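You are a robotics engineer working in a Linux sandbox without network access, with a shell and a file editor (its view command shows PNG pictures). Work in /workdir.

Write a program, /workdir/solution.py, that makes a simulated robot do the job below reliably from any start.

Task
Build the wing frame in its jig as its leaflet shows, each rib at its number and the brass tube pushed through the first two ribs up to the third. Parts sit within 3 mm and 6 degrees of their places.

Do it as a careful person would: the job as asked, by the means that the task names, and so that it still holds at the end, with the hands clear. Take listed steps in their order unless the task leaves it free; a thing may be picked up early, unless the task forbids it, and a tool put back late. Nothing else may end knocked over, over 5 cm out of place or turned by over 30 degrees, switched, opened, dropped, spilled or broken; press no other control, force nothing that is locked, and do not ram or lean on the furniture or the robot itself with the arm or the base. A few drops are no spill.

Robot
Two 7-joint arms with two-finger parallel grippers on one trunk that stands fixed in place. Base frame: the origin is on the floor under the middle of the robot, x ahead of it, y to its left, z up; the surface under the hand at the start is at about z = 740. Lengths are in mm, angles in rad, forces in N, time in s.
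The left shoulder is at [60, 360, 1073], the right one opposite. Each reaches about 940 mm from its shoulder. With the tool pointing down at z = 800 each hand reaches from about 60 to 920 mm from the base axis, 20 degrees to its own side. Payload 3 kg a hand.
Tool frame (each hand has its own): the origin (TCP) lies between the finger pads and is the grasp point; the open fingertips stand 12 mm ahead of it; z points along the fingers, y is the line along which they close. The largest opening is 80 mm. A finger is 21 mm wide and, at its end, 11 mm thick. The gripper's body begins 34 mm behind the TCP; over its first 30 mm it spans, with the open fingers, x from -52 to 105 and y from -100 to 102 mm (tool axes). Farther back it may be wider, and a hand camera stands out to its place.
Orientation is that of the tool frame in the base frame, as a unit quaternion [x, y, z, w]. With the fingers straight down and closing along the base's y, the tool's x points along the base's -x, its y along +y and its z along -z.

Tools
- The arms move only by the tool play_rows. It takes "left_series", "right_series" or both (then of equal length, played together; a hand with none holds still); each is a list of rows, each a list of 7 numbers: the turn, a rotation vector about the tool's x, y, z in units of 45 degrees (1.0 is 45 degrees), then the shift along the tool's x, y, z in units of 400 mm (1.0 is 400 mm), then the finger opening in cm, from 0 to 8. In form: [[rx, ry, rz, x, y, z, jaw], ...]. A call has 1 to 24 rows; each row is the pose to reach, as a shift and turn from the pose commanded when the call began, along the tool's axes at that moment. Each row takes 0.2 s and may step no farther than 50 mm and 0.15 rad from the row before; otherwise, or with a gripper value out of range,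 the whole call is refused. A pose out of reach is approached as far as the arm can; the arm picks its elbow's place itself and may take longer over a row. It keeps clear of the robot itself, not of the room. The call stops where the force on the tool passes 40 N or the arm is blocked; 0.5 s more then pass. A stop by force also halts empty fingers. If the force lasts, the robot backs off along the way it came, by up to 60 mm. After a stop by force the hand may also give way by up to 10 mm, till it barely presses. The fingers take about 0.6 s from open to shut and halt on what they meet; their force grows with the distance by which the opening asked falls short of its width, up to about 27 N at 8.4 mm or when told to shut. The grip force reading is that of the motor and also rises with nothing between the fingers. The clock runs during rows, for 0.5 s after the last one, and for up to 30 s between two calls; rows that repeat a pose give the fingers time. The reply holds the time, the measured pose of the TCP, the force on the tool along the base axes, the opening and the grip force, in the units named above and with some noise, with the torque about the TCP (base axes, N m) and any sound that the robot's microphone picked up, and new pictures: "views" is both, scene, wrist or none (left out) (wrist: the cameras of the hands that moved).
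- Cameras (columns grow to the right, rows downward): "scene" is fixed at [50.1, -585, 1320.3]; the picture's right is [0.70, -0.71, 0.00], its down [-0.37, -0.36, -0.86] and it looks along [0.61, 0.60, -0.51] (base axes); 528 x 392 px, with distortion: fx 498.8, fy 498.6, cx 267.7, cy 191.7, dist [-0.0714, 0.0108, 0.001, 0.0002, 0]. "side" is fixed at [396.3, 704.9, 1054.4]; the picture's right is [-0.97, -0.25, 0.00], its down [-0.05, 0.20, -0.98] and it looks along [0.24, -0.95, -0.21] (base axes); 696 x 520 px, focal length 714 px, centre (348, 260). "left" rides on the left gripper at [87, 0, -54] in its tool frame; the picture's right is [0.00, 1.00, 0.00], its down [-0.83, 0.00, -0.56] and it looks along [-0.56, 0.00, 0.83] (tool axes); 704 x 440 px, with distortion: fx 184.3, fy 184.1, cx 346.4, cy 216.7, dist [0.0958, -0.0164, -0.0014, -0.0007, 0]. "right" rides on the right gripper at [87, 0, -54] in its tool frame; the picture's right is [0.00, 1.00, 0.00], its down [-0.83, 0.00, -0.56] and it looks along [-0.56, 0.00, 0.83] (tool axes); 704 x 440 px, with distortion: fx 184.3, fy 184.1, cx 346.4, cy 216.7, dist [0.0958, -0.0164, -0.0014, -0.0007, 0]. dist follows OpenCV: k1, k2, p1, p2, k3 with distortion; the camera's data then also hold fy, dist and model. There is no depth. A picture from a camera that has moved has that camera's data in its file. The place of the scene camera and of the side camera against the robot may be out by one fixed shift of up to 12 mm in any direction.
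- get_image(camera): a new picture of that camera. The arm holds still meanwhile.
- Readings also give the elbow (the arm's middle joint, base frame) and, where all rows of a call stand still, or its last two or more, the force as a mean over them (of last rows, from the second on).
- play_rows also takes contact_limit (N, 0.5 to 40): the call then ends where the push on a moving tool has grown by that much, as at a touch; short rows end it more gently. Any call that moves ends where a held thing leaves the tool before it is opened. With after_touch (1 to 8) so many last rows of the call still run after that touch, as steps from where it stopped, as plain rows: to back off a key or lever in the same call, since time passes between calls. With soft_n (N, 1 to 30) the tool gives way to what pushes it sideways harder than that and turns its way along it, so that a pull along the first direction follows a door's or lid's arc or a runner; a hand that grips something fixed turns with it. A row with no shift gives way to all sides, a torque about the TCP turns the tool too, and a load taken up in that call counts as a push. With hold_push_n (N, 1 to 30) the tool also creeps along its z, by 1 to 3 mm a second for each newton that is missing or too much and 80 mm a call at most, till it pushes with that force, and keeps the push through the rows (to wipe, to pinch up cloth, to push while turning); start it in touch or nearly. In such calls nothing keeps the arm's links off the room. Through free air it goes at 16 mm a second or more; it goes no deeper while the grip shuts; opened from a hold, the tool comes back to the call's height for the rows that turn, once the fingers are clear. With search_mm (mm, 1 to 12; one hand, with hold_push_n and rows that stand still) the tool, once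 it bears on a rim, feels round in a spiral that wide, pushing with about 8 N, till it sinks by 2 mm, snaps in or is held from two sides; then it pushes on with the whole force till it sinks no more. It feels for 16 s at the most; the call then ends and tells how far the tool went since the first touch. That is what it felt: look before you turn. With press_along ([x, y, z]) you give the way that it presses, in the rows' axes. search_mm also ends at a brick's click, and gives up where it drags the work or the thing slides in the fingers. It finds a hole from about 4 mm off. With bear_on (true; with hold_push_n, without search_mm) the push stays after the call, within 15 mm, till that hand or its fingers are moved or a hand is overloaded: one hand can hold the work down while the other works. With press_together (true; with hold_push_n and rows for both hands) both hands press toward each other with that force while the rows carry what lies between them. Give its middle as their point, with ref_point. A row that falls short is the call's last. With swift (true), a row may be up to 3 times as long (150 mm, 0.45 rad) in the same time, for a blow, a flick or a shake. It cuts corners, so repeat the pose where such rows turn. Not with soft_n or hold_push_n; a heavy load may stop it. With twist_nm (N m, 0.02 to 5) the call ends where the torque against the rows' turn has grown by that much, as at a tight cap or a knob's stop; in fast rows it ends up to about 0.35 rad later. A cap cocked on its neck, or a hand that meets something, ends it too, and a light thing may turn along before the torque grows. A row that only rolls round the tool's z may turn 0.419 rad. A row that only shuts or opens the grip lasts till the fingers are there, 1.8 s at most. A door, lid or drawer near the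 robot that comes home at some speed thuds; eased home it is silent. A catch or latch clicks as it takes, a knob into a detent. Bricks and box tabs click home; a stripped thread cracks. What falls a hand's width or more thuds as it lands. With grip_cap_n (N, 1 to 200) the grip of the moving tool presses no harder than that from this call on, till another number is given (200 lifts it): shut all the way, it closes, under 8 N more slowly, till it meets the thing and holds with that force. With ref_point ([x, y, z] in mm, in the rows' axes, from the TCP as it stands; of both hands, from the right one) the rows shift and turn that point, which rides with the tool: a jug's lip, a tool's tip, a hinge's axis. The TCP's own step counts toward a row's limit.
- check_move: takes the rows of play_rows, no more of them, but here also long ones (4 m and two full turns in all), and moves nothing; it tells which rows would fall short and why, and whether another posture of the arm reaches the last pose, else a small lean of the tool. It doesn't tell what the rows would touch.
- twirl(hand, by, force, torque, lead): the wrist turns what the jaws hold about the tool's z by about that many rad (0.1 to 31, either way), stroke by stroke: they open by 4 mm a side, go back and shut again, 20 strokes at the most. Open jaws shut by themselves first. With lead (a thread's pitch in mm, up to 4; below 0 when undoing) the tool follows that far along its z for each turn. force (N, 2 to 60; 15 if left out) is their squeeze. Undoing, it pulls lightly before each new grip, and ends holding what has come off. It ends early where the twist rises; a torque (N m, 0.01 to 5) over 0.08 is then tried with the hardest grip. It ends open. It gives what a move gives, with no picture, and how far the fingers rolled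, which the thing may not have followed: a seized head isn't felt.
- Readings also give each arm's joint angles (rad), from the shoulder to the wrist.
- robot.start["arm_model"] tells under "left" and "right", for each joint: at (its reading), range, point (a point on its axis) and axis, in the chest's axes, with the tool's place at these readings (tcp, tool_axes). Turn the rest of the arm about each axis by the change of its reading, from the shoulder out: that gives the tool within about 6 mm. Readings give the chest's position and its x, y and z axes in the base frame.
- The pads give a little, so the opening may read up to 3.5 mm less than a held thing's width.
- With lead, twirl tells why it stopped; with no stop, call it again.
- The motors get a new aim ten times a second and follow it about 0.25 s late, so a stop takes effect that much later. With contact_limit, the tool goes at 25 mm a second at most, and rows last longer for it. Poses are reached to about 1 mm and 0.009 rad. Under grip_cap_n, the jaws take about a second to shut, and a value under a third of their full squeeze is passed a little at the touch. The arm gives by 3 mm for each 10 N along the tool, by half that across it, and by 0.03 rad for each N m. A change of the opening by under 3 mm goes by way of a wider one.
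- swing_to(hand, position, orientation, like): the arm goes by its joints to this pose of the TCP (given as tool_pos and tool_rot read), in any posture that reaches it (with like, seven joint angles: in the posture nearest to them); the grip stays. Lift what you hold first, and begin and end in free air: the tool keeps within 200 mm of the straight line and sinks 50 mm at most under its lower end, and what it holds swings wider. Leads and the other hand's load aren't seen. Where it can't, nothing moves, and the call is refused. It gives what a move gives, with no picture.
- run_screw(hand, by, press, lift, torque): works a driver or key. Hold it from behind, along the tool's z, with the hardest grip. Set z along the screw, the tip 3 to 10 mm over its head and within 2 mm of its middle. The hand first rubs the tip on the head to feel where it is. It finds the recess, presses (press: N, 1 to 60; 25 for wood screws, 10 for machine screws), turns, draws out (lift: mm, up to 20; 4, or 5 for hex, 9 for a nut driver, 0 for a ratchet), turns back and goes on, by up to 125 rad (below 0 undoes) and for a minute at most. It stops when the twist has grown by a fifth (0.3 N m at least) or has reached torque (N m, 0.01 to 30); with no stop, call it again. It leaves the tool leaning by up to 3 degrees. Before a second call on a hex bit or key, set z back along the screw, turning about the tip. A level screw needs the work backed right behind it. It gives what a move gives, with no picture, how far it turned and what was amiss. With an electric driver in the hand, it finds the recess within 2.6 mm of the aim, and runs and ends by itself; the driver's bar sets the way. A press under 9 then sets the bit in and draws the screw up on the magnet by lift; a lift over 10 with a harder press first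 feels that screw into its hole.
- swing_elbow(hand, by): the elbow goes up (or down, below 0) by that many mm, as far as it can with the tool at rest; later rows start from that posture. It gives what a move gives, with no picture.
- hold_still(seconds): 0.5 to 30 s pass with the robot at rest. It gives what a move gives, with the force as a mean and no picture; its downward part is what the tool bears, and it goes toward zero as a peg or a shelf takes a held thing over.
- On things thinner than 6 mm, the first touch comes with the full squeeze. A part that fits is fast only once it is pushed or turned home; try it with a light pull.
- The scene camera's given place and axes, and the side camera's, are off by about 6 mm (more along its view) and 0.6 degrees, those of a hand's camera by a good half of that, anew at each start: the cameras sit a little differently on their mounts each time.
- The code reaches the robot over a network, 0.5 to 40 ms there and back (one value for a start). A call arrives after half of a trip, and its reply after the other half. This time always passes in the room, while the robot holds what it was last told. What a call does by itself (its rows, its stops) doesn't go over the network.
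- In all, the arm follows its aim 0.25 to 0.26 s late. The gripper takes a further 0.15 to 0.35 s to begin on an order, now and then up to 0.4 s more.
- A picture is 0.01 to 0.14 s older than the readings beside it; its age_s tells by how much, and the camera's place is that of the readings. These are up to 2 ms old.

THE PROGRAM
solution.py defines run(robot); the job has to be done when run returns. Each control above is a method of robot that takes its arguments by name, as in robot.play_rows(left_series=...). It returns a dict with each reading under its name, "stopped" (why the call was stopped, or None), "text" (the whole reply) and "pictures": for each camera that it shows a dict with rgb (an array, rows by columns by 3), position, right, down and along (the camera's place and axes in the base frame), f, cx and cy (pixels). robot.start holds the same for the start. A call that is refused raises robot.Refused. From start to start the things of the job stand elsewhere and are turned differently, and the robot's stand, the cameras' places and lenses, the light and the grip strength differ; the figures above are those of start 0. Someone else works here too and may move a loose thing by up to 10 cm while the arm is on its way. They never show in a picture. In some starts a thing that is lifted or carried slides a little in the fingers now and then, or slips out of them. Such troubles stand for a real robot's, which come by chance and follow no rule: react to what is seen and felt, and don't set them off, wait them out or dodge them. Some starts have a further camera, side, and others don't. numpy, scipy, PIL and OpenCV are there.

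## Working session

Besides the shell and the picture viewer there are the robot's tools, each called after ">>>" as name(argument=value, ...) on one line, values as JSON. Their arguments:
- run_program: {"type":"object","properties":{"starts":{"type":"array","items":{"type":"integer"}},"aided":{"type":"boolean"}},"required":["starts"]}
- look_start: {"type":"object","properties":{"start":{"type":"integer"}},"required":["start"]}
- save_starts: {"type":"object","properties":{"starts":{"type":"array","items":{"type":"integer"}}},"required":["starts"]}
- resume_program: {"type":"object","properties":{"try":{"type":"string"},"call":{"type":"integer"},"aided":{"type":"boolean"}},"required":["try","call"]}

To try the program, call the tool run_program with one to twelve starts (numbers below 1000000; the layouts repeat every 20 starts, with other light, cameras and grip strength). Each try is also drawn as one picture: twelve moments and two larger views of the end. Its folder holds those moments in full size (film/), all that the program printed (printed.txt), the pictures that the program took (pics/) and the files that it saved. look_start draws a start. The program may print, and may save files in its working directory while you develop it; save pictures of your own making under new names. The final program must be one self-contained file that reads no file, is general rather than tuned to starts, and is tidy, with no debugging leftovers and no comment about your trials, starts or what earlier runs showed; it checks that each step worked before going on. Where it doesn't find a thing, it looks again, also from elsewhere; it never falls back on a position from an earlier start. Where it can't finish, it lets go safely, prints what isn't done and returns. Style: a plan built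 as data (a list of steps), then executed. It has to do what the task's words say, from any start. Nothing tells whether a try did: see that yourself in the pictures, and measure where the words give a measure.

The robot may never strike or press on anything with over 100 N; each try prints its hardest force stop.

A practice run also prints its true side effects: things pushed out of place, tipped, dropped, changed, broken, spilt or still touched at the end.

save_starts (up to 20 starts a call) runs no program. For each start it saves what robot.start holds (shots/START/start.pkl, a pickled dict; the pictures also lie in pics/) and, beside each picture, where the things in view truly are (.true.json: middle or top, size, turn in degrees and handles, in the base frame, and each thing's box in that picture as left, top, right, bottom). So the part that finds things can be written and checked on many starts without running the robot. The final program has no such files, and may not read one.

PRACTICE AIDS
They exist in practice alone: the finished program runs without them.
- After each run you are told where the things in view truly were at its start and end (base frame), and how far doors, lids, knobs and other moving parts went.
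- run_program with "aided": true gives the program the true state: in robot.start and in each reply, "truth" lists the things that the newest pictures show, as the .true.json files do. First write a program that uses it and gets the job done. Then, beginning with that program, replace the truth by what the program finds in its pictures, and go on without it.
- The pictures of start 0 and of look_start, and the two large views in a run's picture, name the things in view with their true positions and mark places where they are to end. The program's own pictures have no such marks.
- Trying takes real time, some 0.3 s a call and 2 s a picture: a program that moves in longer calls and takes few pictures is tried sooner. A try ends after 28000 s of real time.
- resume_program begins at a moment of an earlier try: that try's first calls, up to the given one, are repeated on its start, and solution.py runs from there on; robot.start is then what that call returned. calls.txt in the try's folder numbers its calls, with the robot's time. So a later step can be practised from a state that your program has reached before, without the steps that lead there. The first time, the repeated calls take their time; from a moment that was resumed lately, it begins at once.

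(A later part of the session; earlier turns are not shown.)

```bash
cd /workdir; cat src/f_grip.py
```

```text
# ---------------------------------------------------------------- choosing grips

@dataclass(frozen=True)
class Handling:
    """How a kind of part is gripped. spots: (along, height) in its frame, the best first."""
    spots: tuple
    rolls: tuple
    lean_cost: float
    force: float


HANDLING = {
    "block": Handling(((-3, 15), (-3, 18), (-17, 18), (10, 15), (-24, 18)), (0, 5, -5), 0.3, 12),
    "strip": Handling(((-56.3, 9.5), (-12.3, 9.5), (-98, 9.5), (75.7, 9.5)), (0, 3, -3, 6, -6, 9, -9, 12, -12), 0.3, 20),
    "rib": Handling(((19.5, 19.5),), (0, 8, -8, 16, -16, 24, -24), 0.3, 20),
    "tube": Handling(((18, 2), (16.5, 2), (24, 2), (18, 9), (24, 9), (30, 9), (8, 9), (0, 9)), (0, 5, -5), 1.0, 20),
}
LEANS = (0, 8, -8, 16, -16, 24, -24)
# The room that is wished for between each finger and the part on the way down, the least first.
PLAYS = (0.7, 1.2, 1.6, 2.5, 4.0, 6.0)
# How much wider than the part the fingers open to let go of it, and to take it from the other hand.
RELEASE, RECEIVE = 4.0, 20.0


@dataclass
class Grip:
    """hold: the part's pose in the tool's frame.

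    Not every grip can take the part to its place: it may have to be set down at a rest for a better one or,
    from a makeshift grip, be passed to the other hand.
    """
    hand: Hand
    hold: np.ndarray
    width: float
    cost: float = 0.0
    rest: np.ndarray = None
    makeshift: bool = False
    tool: np.ndarray = None
    opening: float = 0.0


@dataclass
class Push:
    """Fingers that go to start and move a part by the shift: from behind it, or by bearing on its top."""
    hand: Hand
    start: np.ndarray
    shift: np.ndarray
    opening: float
    on_top: bool


@dataclass
class Route:
    """How a part is taken: by the grip from the source pose, after a push by the shift if need be, then down the rungs."""
    cost: float
    source: np.ndarray
    grip: Grip
    shift: np.ndarray = None
    push: Push = None
    rungs: list = ()


def width_of(part):
    return part.shape.high[1] - part.shape.low[1]


def serves(bench, part, hand, tool, stations):
    """Whether the hand, standing like the tool in the part's frame, can bring the part to all the stations."""
    releasing = gripper_shape(round(width_of(part) + RELEASE))
    return (all(hand.spare_reach(station @ tool) > 3 for station in stations)
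            and all(bench.fits(releasing, station @ tool, 0.8, part) for station in stations))


def grips_for(bench, part, goals):
    """The ways to hold the part that serve one of the goals: (cost, stations, rest), the best first."""
    handling, grips = HANDLING[part.kind], []
    for hand, (rank, (along, height)), flip, lean in itertools.product(
            bench.hands, enumerate(handling.spots), (0, 180), LEANS):
        tool = tool_pose((along, 0, height), flip, lean)
        for cost, stations, rest in goals:
            if serves(bench, part, hand, tool, stations):
                cost += 2.5 * rank + flip / 45 + handling.lean_cost * abs(lean) + 12 * (part.overhang == -hand.sign)
                grips.append(Grip(hand, inverse(tool), width_of(part), cost, rest))
                break
    return grips


def spots_along(part, count, inset):
    return np.linspace(part.shape.low[0] + inset, part.shape.high[0] - inset, count)


def clasps(bench, part, tool, cost):
    """Makeshift grips by either hand standing about like the tool in the part's frame; none if it would slip off."""
    points = apply(inverse(tool), part.shape.points)
    abreast = points[np.abs(points[:, 0]) < 9]
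    within = abreast[abreast[:, 2] < 11.3, 1]
    if len(within) < 4 or np.ptp(within) < 0.85 * np.ptp(abreast[:, 1]):
        return []
    hold, width = moved(inverse(tool), (0, -(within.min() + within.max()) / 2, 0)), np.ptp(within)
    if distance(gripper_shape(round(width + RECEIVE)), np.eye(4), part.shape, hold, 3) < 3:
        return []
    return [Grip(hand, hold, width, cost, makeshift=True) for hand in bench.hands]


def makeshift_grips(bench, part):
    """Grips from above on a part that lies any way up."""
    grips = []
    for turn in (turn for turn in range(0, 360, 90) if (part.pose @ pose(x=turn))[2, 2] > 0.6):
        points = apply(pose(x=-turn), part.shape.points)
        for along, depth, lean, flip in itertools.product(
                spots_along(part, 11, 12), (12, 8, 6, 4.6, 3.8, 3, 2.3), (0, 15, -15, 30, -30), (0, 180)):
            top = points[np.abs(points[:, 0] - along) < 9, 2].max()
            grips += clasps(bench, part, pose(x=turn) @ on_tip((along, 0, top - depth), flip, lean),
                            0.1 * abs(along) + 30 / depth + abs(lean) * (0.2 + 1 / depth))
    return grips


def meeting(first, second, margin=10):
    """How two hands can have their grips on a part at once: the turn of their wrists and its pose, or None."""
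    ends = [grip.hand.offer @ grip.hold for grip in (first, second)]
    if first.hand is second.hand or angle_between(*ends) > 120:
        return None
    place = between(*ends, 0.5)
    tools = [place @ inverse(grip.hold) for grip in (first, second)]
    shapes = [gripper_shape(round(grip.width + RECEIVE)) for grip in (first, second)]
    if min(tool[0, 2] for tool in tools) < -0.75 or distance(shapes[0], tools[0], shapes[1], tools[1], margin) < margin:
        return None
    return angle_between(*ends) / 2, moved(place, EXCHANGE - (tools[0] + tools[1])[:3, 3] / 2)


def ladder(bench, part, goals):
    """Three rungs of grips: the goals, those from which one handover leads to a goal, and those that need two."""
    spares, rungs = [], [goals]
    for along, lean, flip in itertools.product(spots_along(part, 7, 6), range(0, 360, 45), (0, 180)):
        spares += clasps(bench, part, tool_pose((along, 0, part.shape.middle[2]), flip, lean), 0.1 * abs(along))
    for _ in range(2):
        rungs.append([spare for spare in spares if any(meeting(spare, grip) for grip in rungs[-1])])
    return rungs


def handovers(giver, rungs):
    """Ways to pass the held part on down the ladder, the shortest first: the next grip and the part's pose."""
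    for rung in rungs:
        options = [(grip, *met) for grip in rung if (met := meeting(Grip(giver, giver.hold, giver.gap), grip))]
        for grip, _, place in sorted(options, key=lambda option: option[0].cost + 0.3 * option[1])[:8]:
            yield grip, place


def free_spot(bench, hand):
    """A pose in which the held part can be left on the mat, upright if the hand can hold it so."""
    part, lying = hand.load, np.eye(4) if hand.hold[2, 2] < -0.8 else DOWN @ hand.hold
    lowest = min(apply(lying, part.shape.corners)[:, 2].min(),
                 apply(lying @ inverse(hand.hold), gripper_shape(round(hand.gap)).corners)[:, 2].min())
    for margin, x, y, yaw in itertools.product((25, 10, 3), range(400, 800, 15), range(-300, 450, 25), (0, 90, -90)):
        spot = pose((x, y, TABLE + 1 - lowest), z=yaw) @ lying
        if (outside(apply(spot, part.shape.corners), bench.mat).max() < -8
                and bench.is_free(hand, spot @ inverse(hand.hold), hand.gap + RELEASE, margin)):
            return moved(spot, -UP)
    raise Setback(f"there is no room to put the {part.name} down")


def best_grip(bench, part, source, grips, surcharge=lambda grip: 0):
    """The best of the grips for which there is room when the part lies at the source, or None."""
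    half, options = part.shape.high[2] / 2, []
    for grip, roll in itertools.product(grips, HANDLING[part.kind].rolls):
        tool = source @ pose((0, 0, half), x=roll) @ moved(inverse(grip.hold), (0, 0, -half))
        spare = grip.hand.spare_reach(tool)
        if spare > 3:
            options.append(replace(grip, tool=tool, cost=grip.cost + 0.8 * abs(roll) + 0.3 * max(0, 25 - spare),
                                   opening=grip.width + 2 * half * np.sin(np.radians(abs(roll)))))
    best, least = None, np.inf
    for grip in sorted(options, key=lambda option: option.cost):
        if least < grip.cost + 20 / PLAYS[-1]:
            break
        plays = list(itertools.takewhile(lambda play: bench.fits(
            gripper_shape(round(grip.opening + 2 * play)), grip.tool, min(0.7 * play, 3.0), part), PLAYS))
        cost = grip.cost + 20 / plays[-1] if plays else np.inf
        if cost < least and (cost := cost + surcharge(grip)) < least:
            best, least = replace(grip, opening=grip.opening + 2 * plays[-1], cost=cost), cost
    return best


def has_room(bench, part, push, margin):
    stops = [moved(push.start, push.shift * share) for share in np.linspace(0, 1, 6)]
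    return (min(push.hand.spare_reach(stops[0]), push.hand.spare_reach(stops[-1])) > 3 * margin
            and all(bench.fits(gripper_shape(round(push.opening)), stop, margin, part) for stop in stops))


def on_tip(place, yaw, lean):
    """The tool's pose that has the lowest edge of its fingertips at the place."""
    return tool_pose(place, yaw, lean) @ pose((-10.9 * np.sign(lean), 0, -12))


def rakes(bench, strip, shift, leans):
    """Ways to pull a strip sideways with the open fingers behind it."""
    side, half = np.sign(shift @ strip.pose[:3, 1]), width_of(strip) / 2
    for lean, facing, hand, along, level in itertools.product(leans, (1, -1), bench.hands, (-25, 25, 0), (-1, 3, 5, 7)):
        def tool_at(back):
            return on_tip((along, -side * back, level), -90 * side * facing, lean * facing)
        if level < strip.shape.high[2] - 2 and hand.spare_reach(strip.pose @ tool_at(half + 4)) > 3:
            touch = next(back for back in np.arange(half + 8, -half, -0.5)
                         if distance(gripper_shape(round(WIDE)), tool_at(back - 0.5), strip.shape, np.eye(4), 1) <= 0)
            if touch > 0.7 * half:
                yield Push(hand, strip.pose @ tool_at(touch + 2), shift + 2 * unit(shift), WIDE, False)


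def drags(bench, part, shift):
    """Ways to slide a part with the fingertips on its top. Narrow strips would roll over."""
    def top_at(x, y):
        above = apply(part.pose, (x, y, 0)) + 100 * UP
        return above - UP * part.shape.hit(apply(inverse(part.pose), above), -UP[None] @ part.pose[:3, :3])[0]

    across, along = (heading(part.pose) + np.array(turns) for turns in ((90, -90), (0, 180)))
    if part.kind == "block":
        for lean, hand in itertools.product((0, 10, -10, 20, -20, 28, -28, 35, -35), bench.hands):
            outward = hand.bearing(part.middle)
            yield from (Push(hand, on_tip(top_at(-8, -2), yaw, lean), shift, 0, True)
                        for yaw in (outward, outward + 180, *across, *along))
    elif part.kind == "strip" and width_of(part) > 10:
        for lean, hand, x, yaw in itertools.product((10, -10, 20, -20, 24, -24), bench.hands, (0, -75, 75), across):
            yield Push(hand, on_tip(top_at(x, 0), yaw, lean), shift, 30, True)
    elif part.kind == "tube":
        for hand, aside, yaw in itertools.product(bench.hands, (0, 2, -2, 4, -4), across):
            yield Push(hand, on_tip(top_at(0, 0), yaw, 0) @ pose((aside, 0, 0)), shift, 0, True)


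def choose_push(bench, part, shift):
    """A way to move the part by the shift that has not been tried yet, or None."""
    ways = drags(bench, part, shift)
    if part.kind == "strip":
        ways = itertools.chain(rakes(bench, part, shift, (1e-3, 8, 16, 20, 25)), ways, rakes(bench, part, shift, (35, 45)))
    fresh = (push for push in ways if not bench.has_tried(push.start))
    return next((push for margin, pushes in zip((2.5, 1.0), itertools.tee(fresh))
                 for push in pushes if has_room(bench, part, push, margin)), None)


def free_shifts(bench, part, way, step, far):
    """The shifts along the way by which the part can slide without meeting anything."""
    def overhang(shift):
        return max(0, outside(apply(part.pose, part.shape.corners) + shift, bench.mat).max())

    def is_clear(shift):
        return bench.fits(part.shape, moved(part.pose, shift + 1.8 * UP), 1, part) and overhang(shift) <= overhang(0)
    return list(itertools.takewhile(is_clear, (way * length for length in np.arange(step, far, step))))


def forward(strip):
    """The level direction across the strip that points toward the robot."""
    return unit(strip.pose[:3, 1] * (1, 1, 0)) * -np.sign(strip.pose[0, 1])


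def shifts_for(bench, part):
    """The shifts by which the part could be pushed to a better place, the shortest first."""
    shifts = []
    if part.kind == "strip":
        shifts = free_shifts(bench, part, forward(part), 4, 60)[1:]
    elif part.kind == "block":
        for angle in range(75, 286, 15):
            shifts += free_shifts(bench, part, pose(z=angle)[:3, 0], 12, 125)
    elif part.kind == "tube" and part.pose[2, 3] < TABLE + 6:
        for end, veer in itertools.product((0, 180), (0, 3, -3, 6, -6)):
            shifts += free_shifts(bench, part, pose(z=heading(part.pose) + end + veer)[:3, 0], 15, 170)
    return sorted(shifts, key=np.linalg.norm)


def rests_for(bench, part):
    """Where the part can be set down for a new grip."""
    rests = []
    if part.kind == "block":
        rests = [bench.jig.pose @ pose((x, y + aside, SEAT + RIB_CRADLE), z=turn)
                 for y in RIB_YS[1:4] for turn, x, aside in ((0, -13, -1.5), (180, -25, 1.5))]
    elif part.kind == "tube":
        rests = [bench.rack.pose @ pose((-48, y, 22), z=turn) for turn in (90, -90) for y in (0, -8, 8)]
    return [rest for rest in rests if bench.fits(part.shape, moved(rest, 1.8 * UP), 0.3, part)]


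def lies_of(part, where):
    """The poses in which the part looks the same as in this one."""
    return [where, where @ pose(z=180)] if part.kind == "tube" else [where]


def can_rise(bench, part, source):
    """Whether no other loose part hangs over the part when it lies at the source."""
    harmless = (part, bench.jig, bench.holder, bench.rack, *bench.built)
    return all(bench.fits(part.shape, moved(source, up * UP), -0.8, *harmless) for up in (5, 10, 15, 22))


def proper_grips(bench, part, stations):
    """The grips that take the part to the stations, at once or by way of a rest."""
    direct = grips_for(bench, part, [(0, stations, None)])
    goals = []
    for rest in rests_for(bench, part):
        onward = [best_grip(bench, part, lie, direct) for lie in lies_of(part, rest)]
        if any(onward):
            goals.append((6 + min(grip.cost for grip in onward if grip), [rest], rest))
    return direct + grips_for(bench, part, sorted(goals, key=lambda goal: goal[0]))


def awkward_route(bench, part, stations, goals):
    """A way to take a tumbled part by a makeshift grip, which either happens to do or is passed on; or None."""
    def will_do(grip):
        return grip.hold[2, 2] < -0.8 and serves(bench, part, grip.hand, inverse(grip.hold), stations)

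    def surcharge(grip):
        costs = (12 + 8 * count for count, rung in enumerate(rungs) if any(meeting(grip, onward) for onward in rung))
        return 0 if will_do(grip) else next(costs, np.inf)

    rungs = ladder(bench, part, goals)
    grip = best_grip(bench, part, part.pose, makeshift_grips(bench, part), surcharge)
    return grip and Route(grip.cost + 10, part.pose, replace(grip, makeshift=not will_do(grip)), rungs=rungs)


def choose_route(bench, part, stations):
    """The least awkward way to take the part to the stations, or None."""
    grips = proper_grips(bench, part, stations)
    routes = []
    for shift in [np.zeros(3)] + shifts_for(bench, part):
        effort = 9 * shift.any() + 0.08 * np.linalg.norm(shift)
        if routes and min(route.cost for route in routes) < effort + 6:
            break
        for source in lies_of(part, moved(part.pose, shift)):
            if grip := can_rise(bench, part, source) and best_grip(bench, part, source, grips):
                routes.append(Route(grip.cost + effort, source, grip, shift if shift.any() else None))
    if part.tumbled and not any(route.cost < 25 and route.shift is None for route in routes):
        routes += filter(None, [awkward_route(bench, part, stations, grips)])
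    for route in sorted(routes, key=lambda route: route.cost):
        route.push = None if route.shift is None else choose_push(bench, part, route.shift)
        if route.push or route.shift is None:
            note("route", part.name, route.cost, describe(route.grip, route.source), route.push and describe_push(route.push))
            return route
    return None
```

```bash
cd /workdir; cat src/g_steps.py
```

```text
# ---------------------------------------------------------------- handling the parts

NUDGED = (2.0, 2.0, 0.5, 0.05, 0.05, 1.0)
SLID = (0.5, 0.3, 5.0, 0.2, 0.3, 0.2)
SWAYED = (2.0, 2.0, 2.0, 8.0, 5.0, 5.0)
IN_PLACE = (2.0, 2.0, 4.0, 1.5, 3.0, 2.0)
# Where else to try, in mm to two sides, when a part does not go in at once.
POKES = ((0, 0), (0, 0), (-1, 0), (1, 0), (0, 1), (0, -1), (-2, 0), (2, 0), (0, 2), (0, -2))
# A tube that aims too high or aside would tip the rib; one that aims too low is stopped harmlessly.
HOLE_POKES = ((0, 0), (0, 0.6), (0, 1.2), (-1, 0.5), (1, 0.5))
# Where a strip's cradle nearest to the tip lies, from the strip's middle.
LAST_CRADLE = -103.0
# How far the tube stands out beyond its place when it meets ribs 1 and 2.
AT_FIRST_RIB, AT_SECOND_RIB = 88.0, 44.0
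# The fingers that feed the tube have room up to this far from the middle of its place.
LET_GO_AT = 59.5


def close_views(bench, hand, part, tool, count=3):
    """Pictures from above a pose of the tool and from both sides of it, and of a strip's ends."""
    spots = [moved(tool @ pose((-20, aside, 0)), up * UP)
             for up, asides in ((70, (60, -60, 0)), (120, (-110, 110, 30, -30))) for aside in asides]
    views = bench.look_from(hand, spots + overlooks(part.middle), count)
    if not views:
        raise Setback(f"the {part.name} cannot be seen from near")
    if part.kind == "strip":
        for end in (-STRIP_HALF, STRIP_HALF):
            shift = apply(part.pose, (end, 0, 0)) - apply(tool, (CAMERA[0], 0, 0))
            views += bench.look_from(hand, [moved(tool, shift * (1, 1, 0) + (-back, 0, up))
                                            for back, up in ((40, 70), (80, 90), (130, 130))], 1)
    return views


def study(bench, part, hand, tool):
    """Takes a close look at the part and its neighbours."""
    views, expected = close_views(bench, hand, part, tool), part.pose
    if bench.fit_loose(views, part, [expected]) < 0.7:
        bench.spot(views, part, [expected], 12, np.arange(-12, 13, 2) if part.kind in ("block", "tube") else [0], 3)
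        if part.kind == "rib" or bench.fit_loose(views, part, [part.pose]) < 0.6:
            part.tumbled = part.kind != "block"
            raise Setback(f"the {part.name} is not where it was")
    for other in bench.known(part, bench.leaflet, bench.jig, *bench.built):
        if distance(part.shape, part.pose, other.bulk, other.pose, 25) < 25:
            bench.fit(views, other, other.slack)


def last_look(bench, hand, part):
    """Makes sure that the part, as far as the hand can see it, is still there."""
    view, seen, others = hand.look(), replace(part), bench.known(part)
    share = fit([view], seen, LYING, others)
    note("last look", part.name, share, len(outline_samples(view, part, others)[0]), inverse(part.pose) @ seen.pose)
    if len(outline_samples(view, part, others)[0]) > 15 and (share < 0.4 or np.linalg.norm((seen.pose - part.pose)[:3, 3]) > 4):
        raise Setback(f"the {part.name} has moved")


def shove(bench, part, push):
    hand, start = push.hand, push.start
    bench.travel(hand, moved(start, 35 * UP), push.opening)
    last_look(bench, hand, part)
    bench.tried.append(start)
    hand.settle_on(moved(start, (7 if push.on_top else 14) * UP))
    touched = hand.feel(moved(start, -3 * push.on_top * UP), 2.0, 1.0)
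    amiss = (hand.tool - start)[2, 3] > 3 or push.on_top and not touched
    note("shove down", touched, (hand.tool - start)[:3, 3], hand.force)
    if not amiss:
        if push.on_top:
            hand.drag(push.shift)
        else:
            if not touched:
                hand.settle_on(start)
            hand.feel(moved(hand.aim, push.shift), 6.0, 2.0)
        note("shoved", (hand.tool - start)[:3, 3], push.shift, hand.force)
        gone = (hand.tool - start)[:3, 3] * (1, 1, 0)
        part.pose = moved(part.pose, gone - 2 * unit(gone))
    hand.go(moved(hand.aim, 4 * UP), hand.aim @ pose((0, 0, -40)))
    if amiss:
        raise Setback(f"the fingers did not get to the {part.name}")


def make_room(bench, strip):
    """Pulls a strip toward the front of the stick holder as far as there is room; tells whether there was any."""
    shifts = free_shifts(bench, strip, forward(strip), 1, 14) if strip.pose is not None else []
    push = choose_push(bench, strip, shifts[-2]) if len(shifts) > 5 else None
    if push:
        shove(bench, strip, push)
    return bool(push)


def grasp(part, grip):
    """Feels its way to the part from 25 mm off and shuts the fingers on it."""
    hand, tool = grip.hand, grip.tool
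    before = tool @ pose((0, 0, -25))
    hand.settle_on(before)
    if hand.feel(tool, 2.5, 1.5) and (inverse(tool) @ hand.tool)[2, 3] < -2.5:
        note("blocked", inverse(tool) @ hand.tool, hand.force)
        hand.go(before)
        raise Setback(f"the fingers met something beside the {part.name}")
    hand.settle_on(tool)
    if part.tumbled:
        hand.feel(hand.aim @ pose((0, 0, 1.2)), 1.5, 0.5)
    hand.set_jaw(0, grip_cap_n=HANDLING[part.kind].force)
    middle = (inverse(grip.hold)[0, 3], 0, part.shape.high[2] / 2)
    offset = apply(inverse(hand.tool) @ part.pose, middle) - apply(grip.hold, middle)
    note("gripped", part.name, hand.gap, grip.width, offset, hand.force)
    if not max(0.7, grip.width - 4) < hand.gap < grip.width + 1.5:
        hand.set_jaw(round(grip.opening))
        hand.go(before)
        raise Setback(f"the fingers missed the {part.name}")
    hand.load, hand.hold, hand.origin = part, moved(grip.hold, offset * (1, 0, 1)), part.pose


def pick(bench, part, grip):
    hand = grip.hand
    bench.travel(hand, moved(grip.tool @ pose((0, 0, -25)), 15 * UP), round(grip.opening))
    last_look(bench, hand, part)
    grasp(part, grip)
    hand.go(moved(hand.aim, 35 * UP), step=10.0)


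def measure_hold(bench, hand, views):
    """Finds how the held part lies in the fingers, between which it may have swung."""
    part = hand.load
    starts = [hand.tool @ pose(y=swing) @ hand.hold for swing in (0, 10, -10, 22, -22)]
    share = bench.best_fit(views, part, starts, SWAYED, (8, 4, 2), starts[0], 200)
    note("MEASURED", part.name, share, inverse(starts[0]) @ part.pose)
    if share < 0.4:
        part.pose = starts[0]
        raise Setback(f"the {part.name} cannot be made out in the hand")
    hand.hold = inverse(hand.tool) @ part.pose


def hand_over(bench, giver, grip, place):
    """Has the other hand take the held part at the place, if the arms can do that; tells whether they did."""
    part, taker, opening = giver.load, grip.hand, grip.width + RECEIVE
    bench.park(taker)
    if not giver.can_go(place @ inverse(giver.hold)):
        return False
    bench.travel(giver, place @ inverse(giver.hold))
    if not taker.can_go(*(place @ inverse(grip.hold) @ pose((0, 0, -back)) for back in (150, 0))):
        return False
    note("handover", describe(grip, None), grip.makeshift, place @ inverse(giver.hold), place @ inverse(grip.hold))
    views = [giver.look()]
    for back in (150, 80):
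        bench.travel(taker, part.pose @ inverse(grip.hold) @ pose((0, 0, -back)), opening)
        views.append(taker.look())
    measure_hold(bench, giver, views)
    if not meeting(Grip(giver, giver.hold, giver.gap), grip, 5):
        return False
    try:
        grasp(part, replace(grip, tool=part.pose @ inverse(grip.hold), opening=opening))
        giver.load = taker.origin = None
        giver.set_jaw(giver.gap + 12)
    finally:
        empty = giver if taker.load else taker
        empty.go(empty.aim @ pose((0, 0, -90)), step=15.0)
    return True


def regrip(bench, grip, rungs):
    """Passes a part from hand to hand till it is no longer held by a makeshift grip; gives the grip it ends in."""
    giver = grip.hand
    for _ in range(6):
        if not grip.makeshift:
            return grip
        grip = next((taken for taken, place in handovers(giver, rungs) if hand_over(bench, giver, taken, place)), None)
        if not grip:
            break
        giver = grip.hand
    raise Setback(f"the hands find no way to turn the {giver.load.name}")


def let_go(hand):
    hand.load = None
    hand.set_jaw(hand.gap + 1 + RELEASE)
    hand.go(moved(hand.aim, 35 * UP), step=10.0)


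def lower(bench, hand, place):
    """Brings the held part down till it touches; gives how far above the place that is."""
    tool = place @ inverse(hand.hold)
    bench.travel(hand, moved(tool, 40 * UP))
    hand.settle_on(moved(tool, 24 * UP))
    hand.feel(moved(tool, -1.5 * UP), 1.5, 1.5)
    note("lowered", inverse(tool) @ hand.tool, hand.force)
    return (hand.tool - tool)[2, 3]


def fetch(bench, part, stations):
    """Gets the part into a hand that can take it to the stations; gives that hand."""
    if part.pose is None:
        raise Setback(f"the {part.name} was not found")
    for _ in range(6):
        route = choose_route(bench, part, stations)
        if route:
            study(bench, part, route.grip.hand, moved(route.grip.tool, (part.pose - route.source)[:3, 3]))
            route = choose_route(bench, part, stations)
        if not route:
            strips = [other for other in bench.known(part, *bench.built) if other.kind == "strip"
                      and distance(part.shape, part.pose, other.shape, other.pose, 60) < 60]
            if not any(make_room(bench, strip) for strip in sorted(strips, key=lambda strip: strip.middle[0])):
                raise Setback(f"there is no room to grip the {part.name}")
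            continue
        if route.push:
            shove(bench, part, route.push)
            continue
        part.pose = route.source
        pick(bench, part, route.grip)
        grip = regrip(bench, route.grip, route.rungs)
        part.tumbled = False
        if grip.rest is None:
            return grip.hand
        if lower(bench, grip.hand, grip.rest) > 4:
            raise Setback(f"the {part.name} could not be set down")
        let_go(grip.hand)
        part.pose = grip.rest
    raise Setback(f"the {part.name} could not be brought into reach")


def check_jig(bench, view):
    if bench.fit([view], bench.jig, NUDGED) < 0.6:
        raise Setback("the jig is not where it was")


def check_hold(bench, hand):
    """Looks at the jig, and at how far the held part has slid down in the fingers."""
    view, part = hand.look(), hand.load
    check_jig(bench, view)
    seen = replace(part)
    share = fit([view], seen, SLID, bench.known(part), (9, 6, 3, 2))
    sunk = (inverse(part.pose) @ seen.pose)[2, 3]
    note("HOLD", part.name, share, sunk, hand.gap)
    if share > 0.6 and sunk < -1.5:
        part.pose, hand.hold = part.pose @ pose(sunk * UP), hand.hold @ pose(sunk * UP)


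def guard_spar(bench, keeper):
    """Stands the shut fingers just over the lower spar's outer cradle on their side, so that it cannot be levered out."""
    y = max(CRADLE_YS) if keeper.sign > 0 else min(CRADLE_YS)
    tool = bench.jig.pose @ on_tip((SPAR_X, y, SEAT + 7.3), -90 * keeper.sign, 0)
    if keeper.spare_reach(tool) > 3:
        with contextlib.suppress(OutOfReach):
            bench.travel(keeper, moved(tool, 35 * UP), 0)
            keeper.go(moved(tool, 4 * UP), step=12.0)
            keeper.settle_on(tool)
    note("guard", inverse(tool) @ keeper.tool, keeper.force)


def slope_of(strip):
    """The angle at which a strip lies on its last cradle with its root end just over the stop."""
    return np.degrees((strip.stop + 2) / (STRIP_HALF - LAST_CRADLE))


def landing(bench, part):
    """Where a part is set down. A strip lands tip end first and short of the tip block, which is easily tipped."""
    if part.kind != "strip":
        return bench.home(part)
    return bench.home(part) @ pose((LAST_CRADLE + 4, 0, 0), y=-slope_of(part)) @ pose((-LAST_CRADLE, 0, 0))


def slides_in(bench, hand):
    """Slides the landed strip up to the tip block, then lays its root end down; tells whether it met the block."""
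    strip = hand.load
    way, slope = -bench.home(strip)[:3, 0], slope_of(strip)
    hand.play([moved(hand.aim, (1.4 + np.radians(slope) * (STRIP_HALF + LAST_CRADLE)) * UP)] * 2)
    met = hand.press(way, 2.5, 9)
    tip = strip.pose @ pose((-STRIP_HALF, 0, 0))
    note("slid", met, inverse(bench.home(strip)) @ tip, hand.force @ bench.home(strip)[:3, :3])
    if met:
        hand.bear(hand.path(hand.aim, tip @ pose(y=slope) @ inverse(tip) @ hand.aim, 1.0, ease=False), way, 2.0)
        note("levelled", inverse(bench.home(strip)) @ strip.pose, hand.force @ bench.home(strip)[:3, :3])
        hand.press(-UP, 4.5, 6)
        note("pressed", inverse(bench.home(strip)) @ strip.pose, hand.force @ bench.home(strip)[:3, :3])
    return met


def seat(bench, hand):
    """Presses the held part into its place, feeling round for the way in if it catches."""
    part = hand.load
    bench.travel(hand, moved(landing(bench, part) @ inverse(hand.hold), 32 * UP))
    if part.overhang == hand.sign:
        guard_spar(bench, bench.other(hand))
    for along, across in (poke for poke in POKES if part.kind != "strip" or not poke[0]):
        check_hold(bench, hand)
        goal = landing(bench, part)
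        entry = next((up for up in range(8, 26) if bench.fits(part.shape, moved(goal, up * UP), 3.0, part)), 26)
        start = moved(goal @ pose((along, across, 0)), entry * UP) @ inverse(hand.hold)
        hand.settle_on(start)
        hand.press(-UP, 4.5, entry + 3)
        note("poke", along, across, entry, inverse(goal) @ part.pose, hand.force @ goal[:3, :3])
        if (start - hand.tool)[2, 3] > entry - 3.2 and (part.kind != "strip" or slides_in(bench, hand)):
            return let_go(hand)
        hand.go(moved(hand.aim, (32 - entry + (start - hand.tool)[2, 3]) * UP), step=10.0)
    raise Setback(f"the {part.name} does not go into its place")


def find_tip(bench, hand):
    """Bears the held tube's tip down on the spar's stop.

    That turns the tube back if it has swung in the fingers, and tells the height of its tip.
    """
    def top():
        return bench.jig.pose @ pose((SPAR_X, 166.5, SEAT + SPAR_STOP), z=90)

    def tool_at(up):
        return moved(top(), up * UP) @ pose(y=-2) @ pose(-edge) @ inverse(hand.hold)

    edge, grip = np.array([2 - TUBE_HALF, 0, -4]), inverse(hand.hold)[0, 3]
    bench.travel(hand, tool_at(22))
    check_jig(bench, hand.look())
    hand.settle_on(tool_at(17))
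    for depth in (0.8, 1.6, 2.4, 3.2):
        hand.feel(tool_at(-depth), 8.0, 1.5)
        hand.play([hand.aim] * 3)
        if hand.force[2] > 0.8:
            break
    rise = top()[2, 3] - apply(hand.load.pose, edge)[2]
    note("TIP", depth, rise, hand.force)
    hand.hold = hand.hold @ pose((grip, 0, 0), y=np.degrees(rise / (grip - edge[0]))) @ pose((-grip, 0, 0))
    hand.go(tool_at(4), step=12)


def thread(bench, hand):
    """Feeds the held tube through ribs 1 and 2 as far as the fingers have room."""
    tube = hand.load

    def tool_at(out, first=(0, 0), second=(0, 0)):
        """The tool's pose when the tube aims this far beside and above the two holes."""
        aside, up = np.subtract(first, second) / (AT_FIRST_RIB - AT_SECOND_RIB)
        line = twist((AT_FIRST_RIB - TUBE_HALF, first[0], first[1] - 0.3, 0, -up, aside))
        return bench.home(tube) @ line @ pose((out - AT_FIRST_RIB + TUBE_HALF, 0, 0)) @ inverse(hand.hold)

    def enters(face, end, *aims):
        if all(hand.feel(tool_at(face + 3, *aims), 3.5, 1.5) for _ in range(3)):
            raise Setback("the tube jams")
        hand.settle_on(tool_at(face + 3, *aims))
        note("feed", face, aims, inverse(bench.home(tube)) @ tube.pose, hand.force)
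        return hand.work_up_to(tool_at(end, *aims), 2.0, 0.6)

    def enters_first(aim):
        find_tip(bench, hand)
        outside_rib = tool_at(AT_FIRST_RIB + 8, aim, aim)
        hand.go(moved(outside_rib, (hand.aim - outside_rib)[2, 3] * UP), outside_rib, step=12)
        entered = enters(AT_FIRST_RIB, AT_FIRST_RIB - 6, aim, aim)
        if not entered:
            hand.go(outside_rib, step=6)
        return entered

    last = LET_GO_AT - inverse(hand.hold)[0, 3]
    first = next(filter(enters_first, HOLE_POKES), None)
    try:
        if first is None or not any(enters(AT_SECOND_RIB, last, first, np.add(first, poke)) for poke in HOLE_POKES):
            raise Setback("the tube does not go through the ribs")
    except Setback:
        hand.go(moved(hand.aim, (tool_at(AT_FIRST_RIB + 8) - hand.aim)[:3, 3] * (1, 1, 0)), step=3)
        raise
    let_go(hand)


def push_home(bench, tube):
    """Pushes the tube's end with shut fingers till its other end is at rib 3; gives the hand that did it."""
    def tool_at(out, flip):
        return bench.home(tube) @ tool_pose((TUBE_HALF + 10.9 + out, 0, 6.5), flip)

    def spare(hand, flip):
        return min(hand.spare_reach(tool_at(out, flip)) for out in (0, AT_SECOND_RIB + 10))

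    hand, flip = max(itertools.product(bench.hands, (0, 180)), key=lambda choice: spare(*choice))
    out = (inverse(bench.home(tube)) @ tube.pose)[0, 3]
    bench.travel(hand, moved(tool_at(out + 9, flip), 30 * UP), 0)
    hand.go(tool_at(out + 9, flip), step=12)
    hand.settle_on(tool_at(out + 7, flip))
    if hand.work_up_to(tool_at(min(out, 3), flip), 3.0, 1.0):
        hand.work_up_to(tool_at(-0.1, flip), 2.5, 0.5)
    note("pushed", inverse(bench.home(tube)) @ hand.tool, hand.force)
    out = (hand.tool - tool_at(0, flip))[:3, 3] @ bench.home(tube)[:3, 0]
    tube.pose = bench.home(tube) @ pose((out, 0, 0))
    hand.go(tool_at(out + 8, flip), moved(tool_at(out + 8, flip), 35 * UP), step=10)
    if out > 1.2:
        raise Setback("the tube stops short of rib 3")
    return hand


def is_in_place(bench, views, part):
    """Measures where the part is; it is in place if its ends are near enough to theirs."""
    share = bench.fit(views, part, IN_PLACE)
    off = inverse(bench.home(part)) @ part.pose
    miss = np.abs(apply(off, part.shape.ends) - part.shape.ends).max(0)
    note("PLACED", part.name, share, off, miss)
    return share > 0.6 and np.all(miss < (3.5, 2.5, 2.5))


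def confirm(bench, hand, part):
    views = close_views(bench, hand, part, moved(hand.aim, -42 * UP), 2)
    bench.fit(views, bench.jig, NUDGED)
    if not is_in_place(bench, views, part):
        raise Setback(f"the {part.name} is not in its place")
    bench.built.append(part)
    part.pose = bench.home(part)
```

```bash
cd /workdir; cat src/h_plan.py dev/notes.py dev/hook.py dev/log.sh
```

```text
# ---------------------------------------------------------------- the plan

def look_around(bench):
    if not bench.calibrated:
        bench.survey()


def lay(bench, name, aside=None):
    """Lays a part in its place in the jig, after pulling the strip aside that would be in its way."""
    part = bench.things[name]
    if aside:
        make_room(bench, bench.things[aside])
    hand = fetch(bench, part, [bench.home(part), landing(bench, part)])
    seat(bench, hand)
    confirm(bench, hand, part)


def join(bench, name):
    """Feeds the tube into ribs 1 and 2, unless it is in them already, and pushes it home."""
    tube = bench.things[name]
    if tube.pose is None or np.any(np.abs(inverse(bench.home(tube)) @ tube.pose)[:3, 3] > (AT_SECOND_RIB, 3, 3)):
        stations = [bench.home(tube) @ pose((out, 0, 0)) for out in (AT_SECOND_RIB - 2, AT_FIRST_RIB + 8)]
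        thread(bench, fetch(bench, tube, stations))
    confirm(bench, push_home(bench, tube), tube)


def inspect(bench):
    """Looks over the finished frame from three sides."""
    views = []
    for y in (130, 20, -90):
        views += bench.look_from(bench.hands[0], [bench.jig.pose @ pose((0, y, 0)) @ camera_pose(*view) for view in JIG_VIEWS[1:4]])
    bench.fit(views, bench.jig, NUDGED)
    amiss = [part.name for part in bench.built if not is_in_place(bench, views, part)]
    if amiss:
        raise Setback("not in place: " + ", ".join(amiss))


@dataclass(frozen=True)
class Step:
    words: str
    action: object
    arguments: tuple = ()


PLAN = [
    Step("find the jig and the parts", look_around),
    Step("set the tip block on its pins", lay, ("tip block",)),
    Step("lay the lower spar", lay, ("lower spar",)),
    Step("lay the leading edge", lay, ("leading edge",)),
    Step("lay the trailing edge", lay, ("trailing edge", "upper spar")),
    *(Step(f"stand rib {number} at its number", lay, (f"rib {number}",)) for number in range(1, 8)),
    Step("lay the upper spar", lay, ("upper spar",)),
    Step("push the tube through ribs 1 and 2 up to rib 3", join, ("tube",)),
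    Step("check the whole frame", inspect),
]
TRIES = 6


def empty_hands(bench):
    """Puts whatever the hands still hold back where it came from, or on the mat."""
    for hand in bench.hands:
        if hand.load:
            hand.set_jaw(0)
            if hand.gap > 1:
                lower(bench, hand, free_spot(bench, hand) if hand.origin is None else hand.origin)
                let_go(hand)
            hand.load = None


def carry_out(bench, step):
    """Tries the step, and again after a fresh look at everything; tells whether it worked."""
    for attempt in range(TRIES):
        try:
            if attempt:
                stand_clear(bench)
                bench.survey()
            note("STEP", step.words, attempt)
            step.action(bench, *step.arguments)
            return True
        except Exception as trouble:
            note("SETBACK", trouble, "" if isinstance(trouble, Setback) else traceback.format_exc())
            print(f"{step.words}: {trouble}")
    return False


def stand_clear(bench):
    """Lets go and takes both hands away from the work."""
    for action in (empty_hands, *(functools.partial(Bench.park, hand=hand) for hand in bench.hands)):
        try:
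            action(bench)
        except Exception as trouble:
            print(f"standing clear: {trouble}")


def run(robot):
    bench = Bench(robot)
    undone = list(itertools.dropwhile(lambda step: carry_out(bench, step), PLAN))
    stand_clear(bench)
    print("Not done: " + "; ".join(step.words for step in undone) if undone else "The wing frame is built.")


import warnings; warnings.filterwarnings("ignore", "Gimbal")
import time as _time
_T0 = _time.time()
def _fmt(a):
    if isinstance(a, np.ndarray) and a.shape == (4, 4):
        return "[%.2f %.2f %.2f | %.2f %.2f %.2f]" % (*a[:3, 3], *Rotation.from_matrix(a[:3, :3]).as_euler("ZYX", degrees=True)[::-1])
    if isinstance(a, (np.ndarray, list, tuple)):
        return "(" + " ".join(_fmt(b) for b in a) + ")"
    if isinstance(a, (float, np.floating)):
        return "%.2f" % a
    return str(a)
LOG = open("log.txt", "w")
QUIET = set()
def note(*a):
    if str(a[0]) not in QUIET:
        print("%4.0f #%d" % (_time.time() - _T0, CALLS[0]), *map(_fmt, a), file=LOG, flush=True)
CALLS = [0]
def describe(g, source):
    e = Rotation.from_matrix((inverse(g.hold) @ DOWN)[:3, :3]).as_euler('ZYX', degrees=True); r = 0 if source is None else np.degrees(np.linalg.norm(untwist(inverse(source) @ g.tool @ g.hold)[3:]))
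    if g.makeshift or abs(e[2]) > 1: return '%s MAKESHIFT %s w%.1f r%.0f o%.0f c%.0f' % (g.hand.side[0].upper(), _fmt(inverse(g.hold) @ DOWN), g.width, r, g.opening, g.cost)
    return '%s%s x%.0f z%.1f l%.0f r%.0f o%.0f c%.0f%s' % (g.hand.side[0].upper(), 'f' if abs(e[0]) > 90 else '', *inverse(g.hold)[[0, 2], 3], -e[1], r, g.opening, g.cost, '' if g.rest is None else ' REST')
def describe_push(p):
    e = Rotation.from_matrix((p.start @ DOWN)[:3, :3]).as_euler('ZYX', degrees=True)
    return '%s:%s y%.0f l%.0f by(%.0f %.0f)' % ('drag' if p.on_top else 'rake', p.hand.side[0].upper(), e[0], -e[1], *p.shift[:2])
QUIET.add("fit?")
def dump(bench, part, views, near, rough):
    import pickle
    if not os.path.exists("log.txt") or os.getcwd().endswith("/dev"): return
    vs = lambda l: [dict({k: v for k, v in w.__dict__.items() if k not in ("hand", "classes", "rgb")}, rgb=w.rgb.astype(np.uint8), side=w.hand.side) for w in l]
    pickle.dump(dict(part=part.name, last=part.last_pose, rough=rough, views=vs(views), near=vs(near), truth=SEEN.get(part.name), mat=bench.mat,
                     poses={n: t.pose for n, t in bench.things.items()}, built=[t.name for t in bench.built], tumbled=[t.name for t in bench.things.values() if t.tumbled],
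                     hands=[dict(aim=h.aim, tool=h.tool, gap=h.gap, jaw=h.jaw, mount_error=h.mount_error, hold=None, origin=None, load=None) for h in bench.hands]), open("hunt_%d.pkl" % CALLS[0], "wb"))
import os


import pickle, traceback
SEEN = {}; BENCH = []
ALIAS = {"wing jig": "jig", "brass joiner tube": "tube", **{o + " rib": f"rib {k + 1}" for k, o in enumerate("first second third fourth fifth sixth seventh".split())}}
def watch(truth):
    truth = truth["things"] if isinstance(truth, dict) else truth
    B = BENCH[0]
    for t in truth:
        if "centre" not in t: continue
        name = ALIAS.get(t["name"], t["name"].replace("balsa ", "")); c = np.array(t["centre"], float)
        mid = lambda th: apply(th.pose, (th.shape.low + th.shape.high) / 2)
        if name == "spruce spar":
            if B.things["lower spar"].pose is None or B.things["upper spar"].pose is None: continue
            name = min(("lower spar", "upper spar"), key=lambda n: np.linalg.norm(mid(B.things[n]) - c))
        th = B.things.get(name); old = SEEN.get(name); new = np.r_[c, t.get("yaw", 0), t.get("tilt", 0)]
        held = any(h.load is th for h in B.hands) and th is not None
        if held: note("T-held", name, (c - mid(th)) @ th.pose[:3, :3], new[3:])
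        elif old is not None and (np.linalg.norm(old[:3] - c) > 2.5 or abs(old[4] - new[4]) > 2): note("T-moved", name, old, new)
        else:
            if old is not None: continue
        SEEN[name] = new
class Spy:
    def __init__(self, robot): self.r = robot; self.start = robot.start; self.Refused = robot.Refused
    def __getattr__(self, name):
        f = getattr(self.r, name)
        def g(**k):
            CALLS[0] += 1
            rep = f(**k)
            if rep.get("stopped") and "as much as was asked" not in rep["stopped"]: note("stopped", rep["stopped"])
            if "sound" in rep["text"].lower() or "heard" in rep["text"].lower(): note("SOUND", [l for l in rep["text"].split("\n") if "sound" in l.lower() or "heard" in l.lower()])
            if rep.get("truth") and name == "get_image":
                try: watch(rep["truth"])
                except Exception as e: note("watch failed", e)
            return rep
        return g
def save(bench, tag):
    st = dict(poses={n: t.pose for n, t in bench.things.items()}, built=[t.name for t in bench.built], calls=CALLS[0], mat=bench.mat,
              hands=[dict(aim=h.aim, tool=h.tool, gap=h.gap, jaw=h.jaw, mount_error=h.mount_error, hold=h.hold, origin=h.origin, load=h.load and h.load.name) for h in bench.hands])
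    pickle.dump(st, open("state_%d.pkl" % CALLS[0], "wb")); note("STATE", tag)
def restore(robot, path):
    st = pickle.load(open(path, "rb")); spy = Spy(robot)
    spy.start = {f'{s}_{k}': v for s in ('left', 'right') for k, v in dict(tool_pos=[0, 0, 0], tool_rot=[0, 1, 0, 0], finger_gap=80, ft_force=[0, 0, 0], **{"joint angles": [0, 0, 0, 2.3, 0, 0.9, 0]}).items()}
    bench = Bench(spy); CALLS[0] = st["calls"]; bench.calibrated = True
    bench.mat = st.get("mat", box((500, 998), (-450, st["poses"]["jig"][1, 3] + 413), (740,)))
    for n, p in st["poses"].items(): bench.things[n].pose = p
    bench.built = [bench.things[n] for n in st["built"]]
    for h, d in zip(bench.hands, st["hands"]):
        h.__dict__.update(d); h.load = d["load"] and bench.things[d["load"]]
    return bench
_seat = seat
def seat(bench, hand):
    save(bench, "seat " + hand.load.name); return _seat(bench, hand)
_carry_out = carry_out
def carry_out(bench, step):
    if step.arguments and bench.things[step.arguments[0]] in bench.built: return True
    if bench.calibrated: save(bench, step.words)
    return _carry_out(bench, step)
RESUME = None; main = None
def run(robot):
    bench = restore(robot, RESUME) if RESUME else Bench(Spy(robot))
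    BENCH.append(bench)
    if main:
        try:
            if not RESUME: bench.survey()
            main(bench)
        except Exception: note(traceback.format_exc())
        return
    undone = list(itertools.dropwhile(lambda step: carry_out(bench, step), PLAN))
    stand_clear(bench)
    note("UNDONE", [s.words for s in undone]); print("UNDONE", len(undone))
# usage: log.sh run [pattern to drop]
cut -c1-${W:-170} /workdir/runs/$1*/log.txt | grep -v -E "^ *[0-9]+ #[0-9]+ (${2:-spot|fit|face})"
```

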